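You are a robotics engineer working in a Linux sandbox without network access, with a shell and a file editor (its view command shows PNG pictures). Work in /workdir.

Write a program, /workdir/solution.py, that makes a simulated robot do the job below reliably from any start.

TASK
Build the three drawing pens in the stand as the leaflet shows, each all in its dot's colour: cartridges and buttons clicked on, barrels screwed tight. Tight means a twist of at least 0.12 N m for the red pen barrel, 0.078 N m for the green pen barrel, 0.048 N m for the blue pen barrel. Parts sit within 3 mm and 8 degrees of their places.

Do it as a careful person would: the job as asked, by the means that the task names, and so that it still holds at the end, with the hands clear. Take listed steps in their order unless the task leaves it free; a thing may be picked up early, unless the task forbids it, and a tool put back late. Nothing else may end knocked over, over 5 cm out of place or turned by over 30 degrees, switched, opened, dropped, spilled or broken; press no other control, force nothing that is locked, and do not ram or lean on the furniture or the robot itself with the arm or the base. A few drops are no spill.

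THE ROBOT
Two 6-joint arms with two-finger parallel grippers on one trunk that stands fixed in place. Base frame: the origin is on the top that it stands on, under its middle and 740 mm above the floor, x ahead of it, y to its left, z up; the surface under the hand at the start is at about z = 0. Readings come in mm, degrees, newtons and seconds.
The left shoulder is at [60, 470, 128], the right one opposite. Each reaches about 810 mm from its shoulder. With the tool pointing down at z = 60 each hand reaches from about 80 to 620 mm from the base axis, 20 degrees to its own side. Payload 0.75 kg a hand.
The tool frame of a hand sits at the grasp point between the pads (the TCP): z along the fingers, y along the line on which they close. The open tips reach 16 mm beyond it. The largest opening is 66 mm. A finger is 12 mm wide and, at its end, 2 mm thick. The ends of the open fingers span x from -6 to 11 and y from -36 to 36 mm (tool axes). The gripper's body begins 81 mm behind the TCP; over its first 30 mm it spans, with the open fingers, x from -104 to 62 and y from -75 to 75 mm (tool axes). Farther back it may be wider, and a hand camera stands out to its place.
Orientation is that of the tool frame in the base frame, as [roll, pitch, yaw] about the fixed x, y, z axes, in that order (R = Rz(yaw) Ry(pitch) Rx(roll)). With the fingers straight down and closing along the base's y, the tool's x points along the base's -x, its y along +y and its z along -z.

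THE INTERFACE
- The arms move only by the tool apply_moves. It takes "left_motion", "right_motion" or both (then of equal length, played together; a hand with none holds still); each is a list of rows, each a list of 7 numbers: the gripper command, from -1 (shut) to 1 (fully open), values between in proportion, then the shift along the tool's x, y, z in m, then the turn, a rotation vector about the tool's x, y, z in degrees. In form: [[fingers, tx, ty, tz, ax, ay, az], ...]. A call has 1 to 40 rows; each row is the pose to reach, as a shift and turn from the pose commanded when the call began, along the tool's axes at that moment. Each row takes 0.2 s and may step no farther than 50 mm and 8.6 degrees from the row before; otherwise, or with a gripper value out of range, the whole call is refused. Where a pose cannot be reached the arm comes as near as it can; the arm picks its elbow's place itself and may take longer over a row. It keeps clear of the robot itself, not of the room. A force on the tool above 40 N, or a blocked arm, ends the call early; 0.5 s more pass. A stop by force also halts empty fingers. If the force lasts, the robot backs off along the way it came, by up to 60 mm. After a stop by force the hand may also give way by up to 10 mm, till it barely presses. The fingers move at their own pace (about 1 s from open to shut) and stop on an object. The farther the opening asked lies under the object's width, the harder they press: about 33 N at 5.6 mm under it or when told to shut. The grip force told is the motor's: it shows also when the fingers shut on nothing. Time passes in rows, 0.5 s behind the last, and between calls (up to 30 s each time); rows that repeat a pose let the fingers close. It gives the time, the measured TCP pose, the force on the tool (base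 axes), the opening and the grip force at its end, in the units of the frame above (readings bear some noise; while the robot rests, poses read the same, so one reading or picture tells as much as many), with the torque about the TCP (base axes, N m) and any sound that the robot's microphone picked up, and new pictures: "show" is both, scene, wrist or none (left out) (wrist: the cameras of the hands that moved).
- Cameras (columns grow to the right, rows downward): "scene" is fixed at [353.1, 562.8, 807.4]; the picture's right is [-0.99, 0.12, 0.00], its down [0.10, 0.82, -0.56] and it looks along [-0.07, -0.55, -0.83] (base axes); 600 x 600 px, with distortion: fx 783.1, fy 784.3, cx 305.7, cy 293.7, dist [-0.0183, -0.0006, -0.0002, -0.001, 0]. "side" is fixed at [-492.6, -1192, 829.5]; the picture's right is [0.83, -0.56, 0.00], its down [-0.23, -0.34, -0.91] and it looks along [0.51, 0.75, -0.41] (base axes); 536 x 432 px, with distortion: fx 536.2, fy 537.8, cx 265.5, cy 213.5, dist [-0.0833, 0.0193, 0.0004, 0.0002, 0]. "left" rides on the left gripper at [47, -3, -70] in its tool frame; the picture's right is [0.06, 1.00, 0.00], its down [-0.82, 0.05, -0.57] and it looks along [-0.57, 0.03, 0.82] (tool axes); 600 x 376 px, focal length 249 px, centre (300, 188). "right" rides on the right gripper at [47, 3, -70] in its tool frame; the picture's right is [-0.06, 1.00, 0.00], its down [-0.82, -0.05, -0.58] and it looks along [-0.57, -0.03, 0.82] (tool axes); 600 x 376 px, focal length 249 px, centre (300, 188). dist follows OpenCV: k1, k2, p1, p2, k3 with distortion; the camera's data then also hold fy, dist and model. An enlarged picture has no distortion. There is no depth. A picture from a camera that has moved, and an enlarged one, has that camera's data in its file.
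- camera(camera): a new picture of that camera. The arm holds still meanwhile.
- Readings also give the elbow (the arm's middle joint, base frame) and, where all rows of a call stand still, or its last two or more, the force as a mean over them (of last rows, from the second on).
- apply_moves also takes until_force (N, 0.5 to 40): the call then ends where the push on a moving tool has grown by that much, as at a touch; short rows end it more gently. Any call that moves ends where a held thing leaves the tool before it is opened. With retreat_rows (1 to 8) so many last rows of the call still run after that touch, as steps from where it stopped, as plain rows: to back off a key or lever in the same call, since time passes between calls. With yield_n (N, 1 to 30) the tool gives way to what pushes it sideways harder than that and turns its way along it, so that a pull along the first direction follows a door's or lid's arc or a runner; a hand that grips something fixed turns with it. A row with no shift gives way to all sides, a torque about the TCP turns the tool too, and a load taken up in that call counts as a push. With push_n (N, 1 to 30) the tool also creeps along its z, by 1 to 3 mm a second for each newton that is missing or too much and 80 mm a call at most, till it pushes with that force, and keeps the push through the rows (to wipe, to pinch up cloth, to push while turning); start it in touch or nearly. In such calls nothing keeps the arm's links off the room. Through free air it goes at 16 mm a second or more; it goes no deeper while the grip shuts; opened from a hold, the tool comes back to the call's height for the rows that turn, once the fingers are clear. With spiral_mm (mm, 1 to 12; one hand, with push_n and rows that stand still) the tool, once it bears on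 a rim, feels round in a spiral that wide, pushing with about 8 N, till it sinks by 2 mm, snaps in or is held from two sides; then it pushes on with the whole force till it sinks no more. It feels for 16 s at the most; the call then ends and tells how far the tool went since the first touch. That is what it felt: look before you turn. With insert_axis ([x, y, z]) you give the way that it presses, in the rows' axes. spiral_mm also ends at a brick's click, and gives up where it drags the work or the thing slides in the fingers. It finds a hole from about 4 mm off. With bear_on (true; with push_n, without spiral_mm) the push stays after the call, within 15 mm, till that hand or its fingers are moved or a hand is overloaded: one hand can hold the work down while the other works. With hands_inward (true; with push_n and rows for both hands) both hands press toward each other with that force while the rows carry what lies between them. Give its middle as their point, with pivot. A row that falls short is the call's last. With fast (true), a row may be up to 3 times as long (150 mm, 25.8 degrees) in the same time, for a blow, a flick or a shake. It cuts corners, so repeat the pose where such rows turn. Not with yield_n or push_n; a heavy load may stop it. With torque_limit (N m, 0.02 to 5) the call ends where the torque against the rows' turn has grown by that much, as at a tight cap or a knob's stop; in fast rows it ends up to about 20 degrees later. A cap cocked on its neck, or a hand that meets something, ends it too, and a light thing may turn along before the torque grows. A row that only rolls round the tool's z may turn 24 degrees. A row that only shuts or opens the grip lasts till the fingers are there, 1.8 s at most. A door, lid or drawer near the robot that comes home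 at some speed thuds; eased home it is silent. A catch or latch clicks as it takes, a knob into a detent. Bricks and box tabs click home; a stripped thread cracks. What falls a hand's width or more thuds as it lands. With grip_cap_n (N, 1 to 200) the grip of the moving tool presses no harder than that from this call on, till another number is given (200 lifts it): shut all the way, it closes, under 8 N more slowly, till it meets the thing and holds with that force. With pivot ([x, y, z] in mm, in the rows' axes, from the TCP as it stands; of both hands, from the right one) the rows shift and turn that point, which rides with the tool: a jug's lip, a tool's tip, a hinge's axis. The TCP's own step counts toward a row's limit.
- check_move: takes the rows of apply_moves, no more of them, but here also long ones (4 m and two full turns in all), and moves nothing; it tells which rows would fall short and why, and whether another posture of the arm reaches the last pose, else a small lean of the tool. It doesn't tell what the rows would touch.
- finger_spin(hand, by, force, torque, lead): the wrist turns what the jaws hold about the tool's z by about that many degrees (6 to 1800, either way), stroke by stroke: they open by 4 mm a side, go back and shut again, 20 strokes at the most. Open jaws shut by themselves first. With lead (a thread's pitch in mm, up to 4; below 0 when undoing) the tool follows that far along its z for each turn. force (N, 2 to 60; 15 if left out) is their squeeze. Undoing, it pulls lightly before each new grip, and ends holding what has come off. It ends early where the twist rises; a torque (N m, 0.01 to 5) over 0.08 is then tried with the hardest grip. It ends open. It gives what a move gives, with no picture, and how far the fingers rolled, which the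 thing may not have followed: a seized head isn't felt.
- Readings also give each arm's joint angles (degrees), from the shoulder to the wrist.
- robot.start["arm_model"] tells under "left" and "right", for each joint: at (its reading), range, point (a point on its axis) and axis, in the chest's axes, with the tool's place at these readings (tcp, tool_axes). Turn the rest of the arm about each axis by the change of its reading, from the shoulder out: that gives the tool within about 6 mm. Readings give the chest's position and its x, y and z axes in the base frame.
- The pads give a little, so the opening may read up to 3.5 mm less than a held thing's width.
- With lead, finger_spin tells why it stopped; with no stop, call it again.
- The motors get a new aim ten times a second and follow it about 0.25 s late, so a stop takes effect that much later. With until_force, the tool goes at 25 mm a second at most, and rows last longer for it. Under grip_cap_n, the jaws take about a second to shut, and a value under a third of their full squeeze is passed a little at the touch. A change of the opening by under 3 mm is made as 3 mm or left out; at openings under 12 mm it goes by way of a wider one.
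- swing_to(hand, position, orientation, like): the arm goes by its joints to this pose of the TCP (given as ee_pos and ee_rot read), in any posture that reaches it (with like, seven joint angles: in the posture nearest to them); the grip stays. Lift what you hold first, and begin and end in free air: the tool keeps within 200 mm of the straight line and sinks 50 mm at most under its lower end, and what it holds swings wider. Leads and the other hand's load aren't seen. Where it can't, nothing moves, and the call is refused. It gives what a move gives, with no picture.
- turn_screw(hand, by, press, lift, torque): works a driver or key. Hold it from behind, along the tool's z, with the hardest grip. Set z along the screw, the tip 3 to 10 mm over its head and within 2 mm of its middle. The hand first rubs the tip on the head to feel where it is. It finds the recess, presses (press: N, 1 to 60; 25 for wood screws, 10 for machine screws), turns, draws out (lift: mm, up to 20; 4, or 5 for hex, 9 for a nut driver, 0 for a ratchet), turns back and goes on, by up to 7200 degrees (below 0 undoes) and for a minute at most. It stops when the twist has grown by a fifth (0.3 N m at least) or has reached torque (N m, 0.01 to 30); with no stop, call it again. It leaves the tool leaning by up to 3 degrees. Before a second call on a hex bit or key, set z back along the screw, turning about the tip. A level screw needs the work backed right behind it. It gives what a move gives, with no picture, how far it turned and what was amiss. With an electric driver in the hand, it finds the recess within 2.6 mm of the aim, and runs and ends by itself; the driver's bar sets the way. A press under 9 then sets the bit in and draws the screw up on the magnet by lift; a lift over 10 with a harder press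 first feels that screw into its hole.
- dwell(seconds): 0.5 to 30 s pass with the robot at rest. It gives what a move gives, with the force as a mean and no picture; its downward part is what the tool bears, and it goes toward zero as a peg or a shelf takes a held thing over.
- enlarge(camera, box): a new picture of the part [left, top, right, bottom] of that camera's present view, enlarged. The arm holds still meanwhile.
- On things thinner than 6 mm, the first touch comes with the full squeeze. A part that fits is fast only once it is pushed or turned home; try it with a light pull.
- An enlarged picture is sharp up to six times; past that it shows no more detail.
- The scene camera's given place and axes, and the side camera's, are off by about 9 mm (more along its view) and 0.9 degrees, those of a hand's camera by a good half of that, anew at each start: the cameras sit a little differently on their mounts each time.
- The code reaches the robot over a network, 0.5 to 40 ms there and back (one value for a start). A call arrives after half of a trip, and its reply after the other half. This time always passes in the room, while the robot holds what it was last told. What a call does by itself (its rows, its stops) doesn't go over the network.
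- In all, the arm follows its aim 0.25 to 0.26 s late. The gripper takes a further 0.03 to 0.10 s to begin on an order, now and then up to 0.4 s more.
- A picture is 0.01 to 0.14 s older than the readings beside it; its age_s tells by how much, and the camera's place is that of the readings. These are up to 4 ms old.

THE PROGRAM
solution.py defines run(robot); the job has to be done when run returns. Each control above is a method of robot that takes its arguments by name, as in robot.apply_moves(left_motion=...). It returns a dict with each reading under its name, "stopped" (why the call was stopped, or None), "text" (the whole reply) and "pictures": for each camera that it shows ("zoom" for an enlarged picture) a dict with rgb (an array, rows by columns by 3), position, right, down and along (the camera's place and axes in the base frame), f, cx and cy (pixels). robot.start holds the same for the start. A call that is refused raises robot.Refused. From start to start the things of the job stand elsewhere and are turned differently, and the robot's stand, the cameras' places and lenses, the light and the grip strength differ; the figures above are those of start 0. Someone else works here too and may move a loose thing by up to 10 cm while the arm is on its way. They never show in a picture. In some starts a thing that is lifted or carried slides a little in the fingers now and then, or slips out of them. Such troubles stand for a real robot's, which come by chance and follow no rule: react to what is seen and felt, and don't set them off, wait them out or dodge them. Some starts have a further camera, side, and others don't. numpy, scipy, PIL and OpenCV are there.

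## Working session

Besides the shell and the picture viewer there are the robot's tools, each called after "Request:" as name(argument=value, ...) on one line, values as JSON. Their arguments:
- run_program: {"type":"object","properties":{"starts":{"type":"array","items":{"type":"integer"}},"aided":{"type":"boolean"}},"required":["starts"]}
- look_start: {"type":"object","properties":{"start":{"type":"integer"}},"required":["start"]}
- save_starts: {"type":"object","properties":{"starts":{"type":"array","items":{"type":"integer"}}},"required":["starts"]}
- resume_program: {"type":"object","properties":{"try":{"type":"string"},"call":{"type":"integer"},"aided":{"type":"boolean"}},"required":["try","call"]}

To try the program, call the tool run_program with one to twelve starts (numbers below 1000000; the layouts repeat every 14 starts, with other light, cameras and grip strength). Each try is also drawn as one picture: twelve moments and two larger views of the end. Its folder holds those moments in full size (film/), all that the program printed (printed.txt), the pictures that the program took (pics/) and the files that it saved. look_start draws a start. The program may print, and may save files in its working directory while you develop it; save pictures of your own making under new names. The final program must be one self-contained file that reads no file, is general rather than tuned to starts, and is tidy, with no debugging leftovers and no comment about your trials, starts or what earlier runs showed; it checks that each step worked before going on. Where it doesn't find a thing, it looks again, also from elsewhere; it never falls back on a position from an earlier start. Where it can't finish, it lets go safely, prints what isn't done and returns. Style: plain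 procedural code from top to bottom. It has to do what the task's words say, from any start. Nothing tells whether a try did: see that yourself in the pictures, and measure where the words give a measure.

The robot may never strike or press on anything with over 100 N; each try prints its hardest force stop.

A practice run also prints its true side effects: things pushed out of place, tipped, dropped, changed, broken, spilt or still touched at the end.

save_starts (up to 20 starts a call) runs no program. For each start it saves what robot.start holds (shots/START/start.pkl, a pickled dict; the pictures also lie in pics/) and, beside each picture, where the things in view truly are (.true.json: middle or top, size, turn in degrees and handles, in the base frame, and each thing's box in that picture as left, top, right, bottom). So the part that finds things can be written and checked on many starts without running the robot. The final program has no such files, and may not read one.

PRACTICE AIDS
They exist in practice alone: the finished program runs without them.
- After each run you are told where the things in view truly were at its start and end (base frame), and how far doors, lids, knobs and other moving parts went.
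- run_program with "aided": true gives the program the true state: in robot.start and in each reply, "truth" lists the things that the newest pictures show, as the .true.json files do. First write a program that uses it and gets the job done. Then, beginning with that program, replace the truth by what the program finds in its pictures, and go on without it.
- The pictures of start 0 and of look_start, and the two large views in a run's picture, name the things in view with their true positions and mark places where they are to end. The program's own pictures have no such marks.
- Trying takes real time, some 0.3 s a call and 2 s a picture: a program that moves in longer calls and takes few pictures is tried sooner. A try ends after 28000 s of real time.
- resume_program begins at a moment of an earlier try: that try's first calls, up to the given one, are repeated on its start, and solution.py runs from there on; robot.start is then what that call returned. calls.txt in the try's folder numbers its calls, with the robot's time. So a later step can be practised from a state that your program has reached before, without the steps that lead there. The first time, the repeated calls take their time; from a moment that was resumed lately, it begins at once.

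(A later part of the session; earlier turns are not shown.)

```bash
cd /workdir && ls && ls src exp runs | head -80 && wc -l src/* exp/*
```

```text
__pycache__
build.sh
cams.pkl
exp
kin.py
lib.py
mont.py
off.py
pics
runs
shots
solution.py
src
start0
t1.py
t10.py
t11.py
t12.py
t13.py
t14.py
t2.py
t3.py
t4.py
t5.py
t6.py
t7.py
t8.py
t9.py
v
vis0.py
exp:
calib.py
e1.py
e2.py
e3.py
hooks.py
ph.py
steps.py

runs:
002_start9
003_start9
004_start1
004_start11
004_start8
004_start9
005_start9
006_start0
006_start1
006_start11
006_start4
006_start8
006_start9
007_start2
007_start9
008_start9
009_start9
010_start9
011_start9
012_start9
013_start9
014_start9
015_start9
016_start9
017_start9
018_start9
019_start9
020_start9

src:
a_base.py
b_calib.py
c_parts.py
e_plan.py
  359 src/a_base.py
  289 src/b_calib.py
   29 src/c_parts.py
  119 src/e_plan.py
   61 exp/calib.py
   24 exp/e1.py
   13 exp/e2.py
   22 exp/e3.py
   34 exp/hooks.py
   68 exp/ph.py
   49 exp/steps.py
 1067 total
```

```bash
cd /workdir && cat src/a_base.py
```

```text
"""Builds three drawing pens in their stand: nib units, cartridges, barrels, end buttons.

Lengths are in mm and angles in degrees. Poses are 4 x 4 matrices in the stand's frame, whose origin
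lies on the table under the stand's middle, with the row of sockets along y. A part's own z runs
from its lower end to its upper end as it is built in.
"""
import itertools
from types import SimpleNamespace as Record

import cv2
import numpy as np
from numpy.linalg import inv, norm
from scipy.optimize import least_squares
from scipy.spatial.transform import Rotation

COLOURS = ("red", "green", "blue")

# The stand and the board that it is set into.
STAND_TOP, RACK_TOP, BOARD_TOP = 48.0, 38.0, 12.0
ROWS, SOCKET_X, DOT_X = (60.0, 0.0, -60.0), 8.0, -18.0
RACK_HOLE_FLOOR = 16.0
BOARD_BACK = 155.0
FIXTURES = (  # middle x, middle y, half depth, half width, top
    (0, 0, 40, 95, STAND_TOP),
    (50, 225, 15, 75, RACK_TOP), (-50, 225, 15, 75, RACK_TOP), (50, -225, 15, 75, RACK_TOP),
    *((x, y, 12, 12, 20.0) for x in (-35, 35) for y in (-90, 90)),
    *((-50, y, 4, 4, 16.0) for y in (-170, -225, -280)),
    (0, 0, BOARD_BACK, 340, BOARD_TOP),
    (0, 0, 2000, 2000, 0.0))

# The arms.
JOINT_LOW = np.array([-100, -60, 21, -150, 13, -166])
JOINT_HIGH = np.array([100, 66, 165, 150, 121, 166])
PARK = np.array([0.0, -15, 95, 0, 95, 0])
FULL_OPENING = 66.0
FINGER_TIP = np.array([8.4, 0.0, 16.0])
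PAD_X = 3.2

job = Record()


class Setback(Exception):
    """A step did not work out; it may be tried again."""


# ---------------------------------------------------------------- poses

def frame(shift=(0, 0, 0), turn=(0, 0, 0)):
    pose = np.eye(4)
    pose[:3, :3] = cv2.Rodrigues(np.radians(np.asarray(turn, float)))[0]
    pose[:3, 3] = shift
    return pose


def nudge(six):
    return frame(six[:3], six[3:])


def six_of(pose):
    return np.r_[pose[:3, 3], Rotation.from_matrix(pose[:3, :3]).as_rotvec(degrees=True)]


def spin(angle):
    return frame(turn=(0, 0, angle))


def pitch(angle):
    return frame(turn=(0, angle, 0))


def raised(pose, height):
    return frame((0, 0, height)) @ pose


def carry(pose, points):
    return np.asarray(points, float) @ pose[:3, :3].T + pose[:3, 3]


def unit(vectors):
    return vectors / (norm(vectors, axis=-1, keepdims=True) + 1e-12)


def angle_between(a, b):
    return np.degrees(np.arccos(np.clip(unit(a) @ unit(b), -1, 1)))


def bearing(vector):
    return np.degrees(np.arctan2(vector[1], vector[0]))


# ---------------------------------------------------------------- kinematics

def make_arm(side):
    """The arm's measures from the robot's own model, with the left arm's joints unmirrored."""
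    start = job.robot.start
    model = start["arm_model"][side]
    points = np.array(model["point"])
    upper = points[3] - points[1]
    forward = np.cross(model["axis"][1], (0, 0, 1))
    mirror = np.sign(model["axis"][0][2])
    arm = Record(side=side, shoulder=points[1] + start["chest position"], upper=norm(upper),
                 fore=norm(points[5] - points[3]), hand=norm(model["tcp"] - points[5]),
                 bend=np.degrees(np.arctan2(upper @ forward, upper[2])) - model["at"][1],
                 sign=np.array([mirror, 1, 1, mirror, 1, mirror]),
                 errors=np.zeros(18), base=np.eye(4), sightings=[], tips=None,
                 grip=FULL_OPENING, held=None)
    read_arm(arm, start)
    arm.aim = arm.q.copy()
    arm.given_mount = inv(motor_pose(arm, arm.q)) @ given_pose(start["pictures"][side])
    arm.mount = arm.given_mount
    return arm


def given_pose(picture):
    pose = frame(picture["position"])
    axes = np.c_[picture["right"], picture["down"], picture["along"]]
    pose[:3, :3] = Rotation.from_matrix(axes).as_matrix()
    return pose


def links(arm, q):
    """Elbow, wrist and tool pose in the robot's base frame."""
    swing = frame(arm.shoulder, (0, 0, q[0]))
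    lean, slope = np.radians(q[1] + arm.bend), np.radians(q[1] + q[2])
    elbow = arm.upper * np.array([np.sin(lean), 0, np.cos(lean)])
    wrist = elbow + arm.fore * np.array([np.sin(slope), 0, np.cos(slope)])
    tool = swing @ frame(wrist, (0, q[1] + q[2], 0)) @ spin(q[3]) @ pitch(q[4])
    return carry(swing, elbow), carry(swing, wrist), tool @ frame((0, 0, arm.hand), (0, 0, q[5]))


def motor_pose(arm, q):
    return links(arm, q)[2]


def motor_joints(arm, pose):
    wrist = pose[:3, 3] - arm.hand * pose[:3, 2] - arm.shoulder
    span = norm(wrist)
    cosine = (span ** 2 - arm.upper ** 2 - arm.fore ** 2) / (2 * arm.upper * arm.fore)
    fold = np.arccos(np.clip(cosine, -1, 1))
    lean = np.arctan2(norm(wrist[:2]), wrist[2]) - np.arctan2(arm.fore * np.sin(fold),
                                                              arm.upper + arm.fore * np.cos(fold))
    q = [bearing(wrist), np.degrees(lean) - arm.bend, np.degrees(fold) + arm.bend]
    rest = (spin(q[0]) @ pitch(q[1] + q[2]))[:3, :3].T @ pose[:3, :3]
    return np.array(q + [bearing(rest[:2, 2]), np.degrees(np.arccos(np.clip(rest[2, 2], -1, 1))),
                         bearing((-rest[2, 0], rest[2, 1]))])


def tool_pose(arm, q=None):
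    """Where the tool truly is at these joint readings."""
    return arm.base @ motor_pose(arm, (arm.q if q is None else q) + arm.errors[:6])


def joints_for(arm, pose, margin=0.0):
    """The joint readings that truly bring the tool to the pose, or None if it is out of reach."""
    q = motor_joints(arm, inv(arm.base) @ pose) - arm.errors[:6]
    return q if np.all((q > JOINT_LOW + margin) & (q < JOINT_HIGH - margin)) else None


def read_arm(arm, reply):
    pose = frame(reply[arm.side + "_ee_pos"])
    pose[:3, :3] = Rotation.from_euler("xyz", reply[arm.side + "_ee_rot"], degrees=True).as_matrix()
    q = np.delete(reply[arm.side + "_joint angles"], 2) * arm.sign
    finer = motor_joints(arm, pose)
    arm.q = finer if np.abs(finer - q).max() < 1.0 else q
    arm.opening = reply[arm.side + "_opening"]
    arm.force = np.array(reply[arm.side + "_force"])


def other_arm(arm):
    return job.arms[1] if arm is job.arms[0] else job.arms[0]


# ---------------------------------------------------------------- clearance

def hand_balls():
    """Balls (x, y, z, radius) that cover one shut finger, and those that cover the rest of the hand."""
    finger = []
    for z, radius in ((15.2, 1.2), (12, 2), (8, 2.5), (3, 3), (-3, 3.8), (-11, 5), (-20, 6.5), (-32, 8.5), (-46, 11)):
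        edge = 5.2 + 0.39 * (16 - z) - radius
        finger += [(PAD_X + x, radius, z, radius) for x in np.linspace(-edge, edge, 4)]
    finger += [(PAD_X + x, 12, -63, 12) for x in (-11, 11)]
    body = [(x, y, -87, 13) for x in (-26, -7, 13) for y in np.linspace(-63, 63, 9)]
    body += [(35, 0, -85, 8), (50, 0, -82, 12), (-50, 0, -117, 16), (-14, 0, -115, 34)]
    body += [(x, y, z, 20) for x, z in ((-88, -104), (-76, -116)) for y in (-10, 10)]
    body += [(0, 0, z, 40) for z in (-145, -175, -205)]
    return np.array(finger, float), np.array(body, float)


FINGER_BALLS, BODY_BALLS = hand_balls()


def arm_balls(arm, q, opening, load=None):
    """Balls over the fingers, the hand, the forearm and the load (a part and its pose in the tool)."""
    elbow, wrist, tool = links(arm, q + arm.errors[:6])
    finger = FINGER_BALLS + (0, opening / 2, 0, 0)
    balls = [finger, finger * (1, -1, 1, 1), BODY_BALLS]
    if load is not None:
        shape, in_tool = load[0].shape, load[1]
        heights = np.linspace(shape.low + 3, shape.high - 3, 8)
        balls.append(np.c_[carry(in_tool, np.outer(heights, (0, 0, 1))), np.full(8, shape.radius)])
    balls = np.vstack(balls)
    forearm = carry(arm.base, np.linspace(elbow, wrist, 7)[:-1])
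    return np.vstack([np.c_[carry(arm.base @ tool, balls[:, :3]), balls[:, 3]], np.c_[forearm, np.full(6, 36)]])


def obstacles(without=()):
    """Boxes round the fixtures, the leaflet behind the board and every part that is not held."""
    boxes = [(frame((x, y, top - 100)), (dx, dy, 100)) for x, y, dx, dy, top in FIXTURES]
    boxes.append((frame((BOARD_BACK + 6, 0, 0), (0, 17, 0)) @ frame((50, 0, 145)), (50, 260, 145)))
    for part in job.parts.values():
        if part.pose is not None and not any(part is other for other in without):
            shape = part.shape
            boxes.append((part.pose @ frame((0, 0, (shape.low + shape.high) / 2)),
                          (shape.radius, shape.radius, (shape.high - shape.low) / 2)))
    return np.array([inv(pose) for pose, _ in boxes]), np.array([half for _, half in boxes], float)


def gaps(balls, boxes):
    """Each ball's distance from the nearest box."""
    into, half = boxes
    local = balls[:, :3] @ into[:, :3, :3].transpose(0, 2, 1) + into[:, None, :3, 3]
    outside = np.maximum(np.abs(local) - half[:, None], 0)
    return np.sqrt((outside ** 2).sum(2).min(0)) - balls[:, 3]


def gap_between(balls, others):
    balls, others = balls[::2], others[::2]
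    apart = norm(balls[:, None, :3] - others[None, :, :3], axis=2)
    return (apart - balls[:, 3:] - others[:, 3]).min()


def floor_at(point):
    return max(top for x, y, dx, dy, top in FIXTURES if abs(point[0] - x) <= dx and abs(point[1] - y) <= dy)


# ---------------------------------------------------------------- motion

def slack(q):
    """How far each joint's aim has to lead before friction lets the joint follow."""
    return np.array([0.08, np.clip(0.58 + 0.01 * q[1], 0.5, 1.1), 0.5, 0.2, 0.3, 0.2])


def send(arm, aims, rest=0, **options):
    """Plays joint aims as rows of the tool, and keeps track of the aim that was last given."""
    aims = list(aims) + [aims[-1]] * rest
    reply = None
    for first in range(0, len(aims), 40):
        chunk = aims[first:first + 40]
        origin = inv(motor_pose(arm, arm.aim))
        steps = [six_of(origin @ motor_pose(arm, aim)) for aim in chunk]
        fingers = 2 * arm.grip / FULL_OPENING - 1
        rows = [[fingers, *(step[:3] / 1000).tolist(), *step[3:].tolist()] for step in steps]
        reply = job.robot.apply_moves(**{arm.side + "_motion": rows}, **options)
        read_arm(arm, reply)
        arm.aim = arm.q.copy() if reply["stopped"] else chunk[-1].copy()
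        if reply["stopped"]:
            break
    return reply


def in_steps(arm, start, goal, stride, turn=7.0):
    """Joint values from start to goal, so close that the tool steps no farther than stride."""
    samples = [motor_pose(arm, q) for q in np.linspace(start, goal, 7)]
    steps = np.array([six_of(inv(a) @ b) for a, b in zip(samples, samples[1:])])
    count = 6 * max(norm(steps[:, :3], axis=1).max() / stride, norm(steps[:, 3:], axis=1).max() / turn,
                    np.abs(goal - start).max() / 60)
    return list(np.linspace(start, goal, int(count) + 2)[1:])


def follow(arm, path, stride=35.0, rest=0, touching=False, **options):
    """Takes the joints through the path, each aim leading by the joint's slack."""
    aims, here, aim = [], arm.q, arm.aim
    for q in path:
        lead = np.where(np.abs(q - here) > 0.04, np.sign(q - here) * slack(q), aim - here)
        taken_up = here + lead
        if norm(six_of(inv(motor_pose(arm, aim)) @ motor_pose(arm, taken_up))[:3]) > 45 - stride:
            aims += in_steps(arm, aim, taken_up, 35)
        aims += in_steps(arm, taken_up, q + lead, stride, 6.0)
        here, aim = q, q + lead
    reply = send(arm, aims, rest, **options)
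    if not touching:
        arm.aim = arm.q + np.clip(arm.aim - arm.q, -1.2 * slack(arm.q) - 0.1, 1.2 * slack(arm.q) + 0.1)
    if arm.held is not None and arm.opening < arm.held[0].shape.radius:
        raise Setback(f"the {arm.held[0].name} left the fingers")
    if reply["stopped"] and not touching:
        raise Setback(f"the {arm.side} arm was stopped: {reply['stopped']}")
    return reply


def line_to(arm, goal, start=None, spacing=12.0):
    """Joint values along a straight line of the tool, or None where it is out of reach."""
    start = tool_pose(arm) if start is None else start
    whole = six_of(inv(start) @ goal)
    count = int(max(norm(whole[:3]) / spacing, norm(whole[3:]) / 5)) + 1
    path = [joints_for(arm, start @ nudge(whole * (i + 1) / count), -3.0) for i in range(count)]
    return None if any(q is None for q in path) else path


def slide(arm, goal, stride=12.0, **options):
    path = line_to(arm, goal)
    if path is None:
        raise Setback(f"the {arm.side} arm cannot follow a straight line there")
    return follow(arm, path, stride, **options)


def settle(arm, goal, point=(0, 0, 10), within=0.6, height=1.0, tries=7):
    """Corrects the tool's pose until a point that rides with it is where the goal puts it."""
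    for _ in range(tries):
        now = tool_pose(arm)
        miss = carry(goal, point) - carry(now, point)
        if norm(miss[:2]) < within and abs(miss[2]) < height and norm(six_of(inv(now) @ goal)[3:]) < 1.0:
            return True
        slide(arm, goal)
    return False


def travel(arm, goal, margin=20.0):
    """Goes to joint values through free air, in an arch that is as high as the things below need."""
    boxes = obstacles()
    other = other_arm(arm)
    fellow = arm_balls(other, other.q, other.opening, other.held)
    opening = max(arm.grip, arm.opening)

    def room(q):
        balls = arm_balls(arm, q, opening, arm.held)
        return min(gaps(balls, boxes).min(), gap_between(balls, fellow) - 15)

    start = arm.q
    shares = np.linspace(0, 1, int(np.abs((goal - start) * (3, 3, 3, 1, 1, 0.6)).max() / 6) + 3)
    needed = np.minimum(margin, np.minimum(room(start) + 150 * shares, room(goal) + 150 * (1 - shares)) - 3)
    best = None
    for arch, turn_first in itertools.product((0, 5, 10, 16, 24, 34), (0, 1, -1)):
        ahead = np.outer(turn_first * shares * (1 - shares), (0, 0, 0, 1, 1, 1))
        path = start + (shares[:, None] + ahead) * (goal - start)
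        path[:, 1] -= arch * np.sin(np.pi * shares) ** 0.6
        spare = min(room(q) - least for q, least in zip(path[1:-1], needed[1:-1]))
        if best is None or spare > best[0]:
            best = spare, path
        if spare >= 0:
            break
    if best[0] < -margin / 2:
        raise Setback(f"the {arm.side} arm has no free way")
    follow(arm, list(best[1][1:]), 30.0)
    if np.abs(arm.q - goal).max() > 1.5:
        follow(arm, [goal])
    if np.abs(arm.q - goal).max() > 4:
        raise Setback(f"the {arm.side} arm fell short")


def set_grip(arm, opening):
    arm.grip = opening
    return send(arm, [arm.aim], rest=1)


def park(arm):
    if np.abs(arm.q - PARK).max() > 5:
        travel(arm, PARK)
```

```bash
cd /workdir && cat src/b_calib.py src/c_parts.py
```

```text
# ---------------------------------------------------------------- pictures

def make_view(picture, pose):
    return Record(rgb=picture["rgb"], f=picture["f"], centre=np.array([picture["cx"], picture["cy"]]),
                  size=np.array(picture["rgb"].shape[1::-1]), pose=pose, tints={})


def project(view, points, pose=None):
    pose = view.pose if pose is None else pose
    local = (np.asarray(points, float) - pose[:3, 3]) @ pose[:3, :3]
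    return view.centre + view.f * local[..., :2] / np.maximum(local[..., 2:], 5.0)


def on_level(view, pixels, height):
    """Where the rays through the pixels meet a level plane."""
    flat = (np.asarray(pixels, float) - view.centre) / view.f
    rays = np.concatenate([flat, np.ones_like(flat[..., :1])], -1) @ view.pose[:3, :3].T
    return view.pose[:3, 3] + rays * (height - view.pose[2, 3]) / np.minimum(rays[..., 2:], -0.02)


def in_picture(view, pixels, border=3):
    return np.all((pixels > border) & (pixels < view.size - border), axis=-1)


def sample(image, pixels):
    pixels = np.asarray(pixels, np.float32) - 0.5
    return cv2.remap(image, pixels[..., 0], pixels[..., 1], cv2.INTER_LINEAR, borderMode=cv2.BORDER_REPLICATE)


def tint(view, colour):
    """How strongly each pixel shows the colour, whatever the shade: 0 for grey and wood, near 1 for a part."""
    if colour not in view.tints:
        r, g, b = cv2.split(cv2.GaussianBlur(view.rgb.astype(np.float32), (0, 0), 0.7))
        lead = {"red": 0.8 * (r - 1.9 * np.maximum(g, b)), "green": 1.1 * (g - np.maximum(r, b)),
                "blue": 1.3 * (b - np.maximum(r, g))}[colour]
        view.tints[colour] = np.clip(2.4 * lead / (r + g + b + 25), 0, 1)
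    return view.tints[colour]


def blobs(view, colour, least=14):
    """The pixels of each patch of the colour."""
    count, labels, stats, _ = cv2.connectedComponentsWithStats((tint(view, colour) > 0.27).astype(np.uint8))
    return [np.argwhere(labels == i)[:, ::-1] + 0.5 for i in range(1, count) if stats[i, 4] >= least]


def steps_across(image, pixels, normals, width):
    """The steepest rise of the image along each normal: how far off it is, and the values either side."""
    offsets = np.arange(-width - 1.5, width + 1.51, 0.25)
    lines = pixels[:, None] + offsets[:, None] * normals[:, None]
    aside = normals[:, None, ::-1] * (1, -1)
    profile = sum(sample(image, lines + k * aside) for k in (-1, 0, 1)) / 3
    rise = profile[:, 8:] - profile[:, :-8]
    peak = np.clip(rise.argmax(1), 2, rise.shape[1] - 3)
    rows = np.arange(len(peak))
    before, top, after = rise[rows, peak - 2], rise[rows, peak], rise[rows, peak + 2]
    found = offsets[peak + 4] + 0.5 * np.clip((before - after) / (2 * (before - 2 * top + after) - 1e-6), -1, 1)
    low, high = profile[rows, peak - 2], profile[rows, peak + 10]
    return found, low, np.where((top >= before) & (top >= after), high, low)


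def snap(arm):
    """A picture of the hand's camera at rest."""
    reply = send(arm, [arm.aim], show="wrist")
    return make_view(reply["pictures"][arm.side], tool_pose(arm) @ arm.mount)


def zoom(camera, view, points, border=8.0):
    """An enlarged picture round the points, from the camera that took the view."""
    pixels = project(view, points)
    shape = view.size / view.size[0]
    pad = border * view.f / norm(np.mean(points, axis=0) - view.pose[:3, 3])
    width = np.clip(((np.ptp(pixels, axis=0) + 2 * pad) / shape).max(), view.size[0] / 6, view.size[0] * 0.9)
    corner = np.clip((pixels.min(0) + pixels.max(0) - width * shape) / 2, 0, view.size - width * shape)
    box = [int(value) for value in (*corner, *(corner + width * shape))]
    return make_view(job.robot.enlarge(camera=camera, box=box)["pictures"]["zoom"], view.pose)


# ---------------------------------------------------------------- the stand as a gauge

def stand_edges():
    """Points on the edges of the stand's top, dots and sockets, each with its way toward the white."""
    edges = []
    for y in ROWS:
        for angle in range(0, 360, 15):
            out = spin(angle)[:3, 0]
            edges.append((np.array([DOT_X, y, STAND_TOP]) + 7.95 * out, out))
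        for angle, aside in itertools.product(range(30, 390, 60), (-2.5, 0, 2.5)):
            edges.append((carry(frame((SOCKET_X, y, STAND_TOP), (0, 0, angle)), (7.75, aside, 0)), spin(angle)[:3, 0]))
    for side in (1, -1):
        edges += [((40 * side, y, STAND_TOP), (-side, 0, 0)) for y in range(-90, 91, 5)]
        edges += [((x, 95 * side, STAND_TOP), (0, -side, 0)) for x in range(-35, 36, 5)]
    return np.array(edges, float).transpose(1, 0, 2)


STAND_POINTS, STAND_WAYS = stand_edges()
DOTS = np.array([(DOT_X, y, STAND_TOP) for y in ROWS])


def fit_stand(view, guess, spread, widths):
    """The camera's pose from the stand's edges: the pose, its information matrix, and how many edges agree."""
    white = (view.rgb.min(2).astype(np.float32) / 255) ** 2.2
    along = np.cross(STAND_WAYS, (0, 0, 1))
    change = np.zeros(6)
    for width in widths:
        pose = guess @ nudge(change)
        pixels = project(view, STAND_POINTS, pose)
        normals = unit(project(view, STAND_POINTS + 0.1 * along, pose) - pixels)[:, ::-1] * (1, -1)
        normals *= np.sign(((project(view, STAND_POINTS + 0.1 * STAND_WAYS, pose) - pixels) * normals).sum(1))[:, None]
        found, low, high = steps_across(white, pixels, normals, width)
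        seen = in_picture(view, pixels) & (high - low > 0.16 * (high + low) + 0.004)
        if seen.sum() < 25:
            return guess, None, 0
        targets = (pixels + found[:, None] * normals)[seen]

        def misses(six):
            return ((project(view, STAND_POINTS[seen], guess @ nudge(six)) - targets) * normals[seen]).sum(1)

        change, information = robust_fit(misses, change, spread, max(0.35, width / 6))
    return guess @ nudge(change), information, int((np.abs(misses(change)) < 0.5).sum())


def robust_fit(misses, start, spread, scale):
    """Gauss-Newton that discounts outliers and holds the values near zero within their spread."""
    values = np.array(start, float)
    slopes = np.array([(misses(values + 0.01 * step) - misses(values)) / 0.01 for step in np.eye(len(values))]).T
    for _ in range(8):
        miss = misses(values)
        weights = 1 / (1 + (miss / scale) ** 2) ** 1.5 / (2 * scale) ** 2
        information = slopes.T @ (slopes * weights[:, None])
        values -= np.linalg.solve(information + np.diag(1 / spread ** 2),
                                  slopes.T @ (weights * miss) + values / spread ** 2)
    return values, information


def dot_rows(view):
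    """Rows of three patches, one of each colour, that are spaced and sized like the stand's dots."""
    patches = []
    for colour in COLOURS:
        spots = [on_level(view, blob, STAND_TOP) for blob in blobs(view, colour)]
        patches.append([(colour, spot.mean(0)) for spot in spots
                        if np.all(np.abs(spot[:, :2].std(0) - 4) < 2)])
    for trio in itertools.product(*patches):
        for a, b, c in itertools.permutations(trio):
            if abs(norm(a[1] - c[1]) - 120) < 22 and norm(b[1] - (a[1] + c[1]) / 2) < 7:
                yield (a[0], b[0], c[0]), np.array([a[1], b[1], c[1]])


def sight_stand(view, zoomed=1.0):
    """The camera's pose in the stand's frame from a picture whose own pose may be far off."""
    best = Record(count=0)
    for order, dots in dot_rows(view):
        stand = frame(dots[1], (0, 0, bearing(dots[0] - dots[2]) - 90)) @ frame(-DOTS[1])
        guess, pixels = inv(stand) @ view.pose, project(view, dots)
        spread = np.array([15, 15, 15, 3, 3, 3.0])
        guess = guess @ nudge(least_squares(
            lambda six: np.r_[(project(view, DOTS, guess @ nudge(six)) - pixels).ravel(), six / spread], np.zeros(6)).x)
        pose, information, count = fit_stand(view, guess, spread, np.array([8, 5, 3, 2, 2]) * zoomed)
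        if count > best.count:
            best = Record(count=count, pose=pose, information=information, order=order, stand=stand)
    return best if best.count >= 120 else None


def add_sighting(arm, pose, information):
    """Takes a measured pose of the hand's camera into the arm's calibration."""
    doubt = inv(information + np.eye(6) * 1e-3) + np.diag(np.array([0.25, 0.25, 0.25, 0.07, 0.07, 0.07]) ** 2)
    arm.sightings.append((arm.q.copy(), inv(pose), np.linalg.cholesky(inv(doubt)).T))
    calibrate(arm)


def apply_errors(arm, errors):
    """Errors are the six joint offsets, the shift and turn of the arm's foot, and those of its camera."""
    arm.errors = errors
    arm.base = inv(job.stand) @ frame(arm.shoulder) @ nudge(errors[6:12]) @ frame(-arm.shoulder)
    arm.mount = arm.given_mount @ nudge(errors[12:])


def calibrate(arm):
    spread = np.array([1, 1, 1, 2.5, 2.5, 2.5, 14, 14, 4, 0.6, 0.6, 1.5, 6, 6, 6, 0.5, 0.5, 0.5])

    def misses(errors):
        apply_errors(arm, errors)
        parts = [weight @ six_of(seen @ tool_pose(arm, q) @ arm.mount) for q, seen, weight in arm.sightings]
        if arm.tips is not None:
            view, pixels, points = arm.tips
            parts.append((project(view, points, arm.mount) - pixels).ravel() / 0.4)
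        return np.concatenate(parts + [errors / spread])

    apply_errors(arm, least_squares(misses, arm.errors, loss="soft_l1", f_scale=2.0, x_scale=spread, max_nfev=8).x)


def find_finger_tips(arm, views):
    """The open fingers are what stays dark in all of the hand's pictures; their tips place the camera."""
    bright = np.max([view.rgb.mean(2) for view in views], axis=0).astype(np.float32)
    bright = cv2.resize(bright, None, fx=4, fy=4, interpolation=cv2.INTER_CUBIC)
    points = np.array([FINGER_TIP + (0, side * (arm.opening / 2 + 1.8) + 0.4 * arm.sign[0], 0) for side in (-1, 1)])
    pixels = []
    for expected in project(views[0], points, arm.mount):
        left, top = (4 * (expected - 28)).astype(int)
        window = bright[top:top + 224, left:left + 224]
        dark = window < (np.percentile(window, 8) + np.median(window[:40])) / 2
        labels = cv2.connectedComponents(dark.astype(np.uint8))[1]
        if not dark[-1].any():
            return
        finger = np.argwhere(labels == np.bincount(labels[-1][dark[-1]]).argmax())[:, ::-1]
        end = finger[finger[:, 1] < finger[:, 1].min() + 8]
        pixels.append(((end[:, 0].min() + end[:, 0].max() + 1) / 2 + left, end[:, 1].mean() - 4 + top))
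    arm.tips = views[0], np.array(pixels) / 4, points
    calibrate(arm)


def gauge(arm):
    """A picture of the hand's camera, placed by the stand where enough of that shows."""
    view = snap(arm)
    spread = np.array([1.5, 1.5, 1.5, 0.4, 0.4, 0.4])
    pose, information, count = fit_stand(view, view.pose, spread, (4, 2.5, 2))
    if count >= 70:
        add_sighting(arm, pose, information)
        view.pose = pose
    return view


# ---------------------------------------------------------------- places to look from

def viewpoints(arm, point, distance, margin=25.0):
    """Joint values from which the hand's camera sees the point past the fingers, with the way that it looks."""
    ray = arm.mount[:3, :3] @ unit(np.array([0, -0.36, 1]))
    ahead = frame(-arm.mount[:3, 3] - distance * ray)
    out = bearing(point - carry(arm.base, arm.shoulder))
    boxes = obstacles()
    found = []
    for swing, tilt, roll in itertools.product((0, -35, 35, -70, 70), (-20, 0, 15, 30, 45, 60), range(-150, 151, 30)):
        pose = frame(point, (0, 0, out + swing)) @ pitch(180 - tilt) @ spin(roll) @ ahead
        q = joints_for(arm, pose, 4.0)
        if q is not None and abs(q[3]) < 100 and gaps(arm_balls(arm, q, arm.grip), boxes).min() > margin:
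            found.append((q, pose[:3, :3] @ ray))
    return found


def effort(arm, q):
    return np.abs((q - arm.q) * (2, 2, 2, 1, 1, 1)).max() / 100


def find_stand():
    """Finds the stand in the fixed cameras, or else with the hands from high above the table."""
    def cameras():
        for name in set(job.robot.start["pictures"]) & {"scene"}:
            rows, columns = job.robot.start["pictures"][name]["rgb"].shape[:2]
            picture = job.robot.enlarge(camera=name, box=[2, 2, columns - 2, rows - 2])["pictures"]["zoom"]
            yield make_view(picture, given_pose(picture))
        for swing, arm in itertools.product((45, 25, 65), job.arms):
            follow(arm, [np.array([swing * arm.sign[0], -20, 85, 0, 105, 0])])
            yield snap(arm)
            follow(arm, [PARK])

    for view in cameras():
        sighting = sight_stand(view)
        if sighting is not None:
            job.stand, job.order = sighting.stand, sighting.order
            for arm in job.arms:
                apply_errors(arm, np.zeros(18))
            return
    raise Setback("the stand is not to be seen")


def learn_arm(arm):
    """Looks at the stand from very different postures to learn where the hand truly is."""
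    views, visited = [], []
    for distance in (300, 230, 190, 230, 170, 260, 170, 200, 200, 200, 200):
        if len(arm.sightings) >= 7:
            break
        options = [q for q, way in viewpoints(arm, np.array([0, 0, STAND_TOP]), distance, 45.0)
                   if way[2] < -0.6 and tool_pose(arm, q)[2, 3] > 125]
        if not options:
            continue
        goal = max(options, key=lambda q: min([norm((q - seen) * (2, 1, 1, 1, 1, 0.45)) for seen in visited],
                                              default=0) - 12 * effort(arm, q))
        visited.append(goal)
        travel(arm, goal, 45.0)
        view = snap(arm)
        views.append(view)
        sighting = sight_stand(view)
        if sighting is not None:
            view.pose = sighting.pose
            add_sighting(arm, sighting.pose, sighting.information)
    if len(arm.sightings) < 4:
        raise Setback(f"the {arm.side} hand's camera does not make out the stand")
    find_finger_tips(arm, views)


# ---------------------------------------------------------------- the parts

# Outline: (z, radius) along the coloured skin. Seat: the height of the part's origin once it is built in.
# Holds: the tilts of the hand and the heights on the part at which it is taken to be built in.
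NIB = Record(kind="nib unit", low=-20.0, high=35.0, radius=8.7, rest=7.5, seat=39.0, lead_in=29.0,
             tilts=(45, 50), heights=(16.5,), spare_heights=(11.0, 6.0, 16.0))
CARTRIDGE = Record(kind="cartridge", low=0.0, high=48.0, radius=4.5, rest=4.5, seat=67.0, lead_in=7.0,
                   tilts=(0, 15, 30, 45, 50, -15, -30, -60), heights=(34.0,), spare_heights=(24.0, 34.0, 14.0))
BARREL = Record(kind="barrel", low=0.0, high=78.0, radius=7.0, rest=7.0, seat=61.0, lead_in=54.0,
                tilts=(0, 15, 30, 45, 50, -15, -30, -60), heights=(48.0, 60.0), spare_heights=(39.0, 25.0, 53.0))
BUTTON = Record(kind="button", low=0.0, high=15.0, radius=7.0, rest=7.0, seat=133.0, lead_in=6.0,
                tilts=(0, 15, 30, 45, 50, -15, -30, -60), heights=(9.5,), spare_heights=(7.5,))
SHAPES = (NIB, CARTRIDGE, BARREL, BUTTON)


def lying(shape, middle, heading):
    """The pose of a part that lies on its side, with its upper end toward the heading."""
    place = (middle[0], middle[1], floor_at(middle) + shape.rest)
    return frame(place, (0, 0, heading)) @ pitch(90) @ frame((0, 0, -(shape.low + shape.high) / 2))


def is_lying(pose):
    return abs(pose[2, 2]) < 0.8


def seat_of(part):
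    return frame((SOCKET_X, ROWS[job.order.index(part.colour)], part.shape.seat))
```

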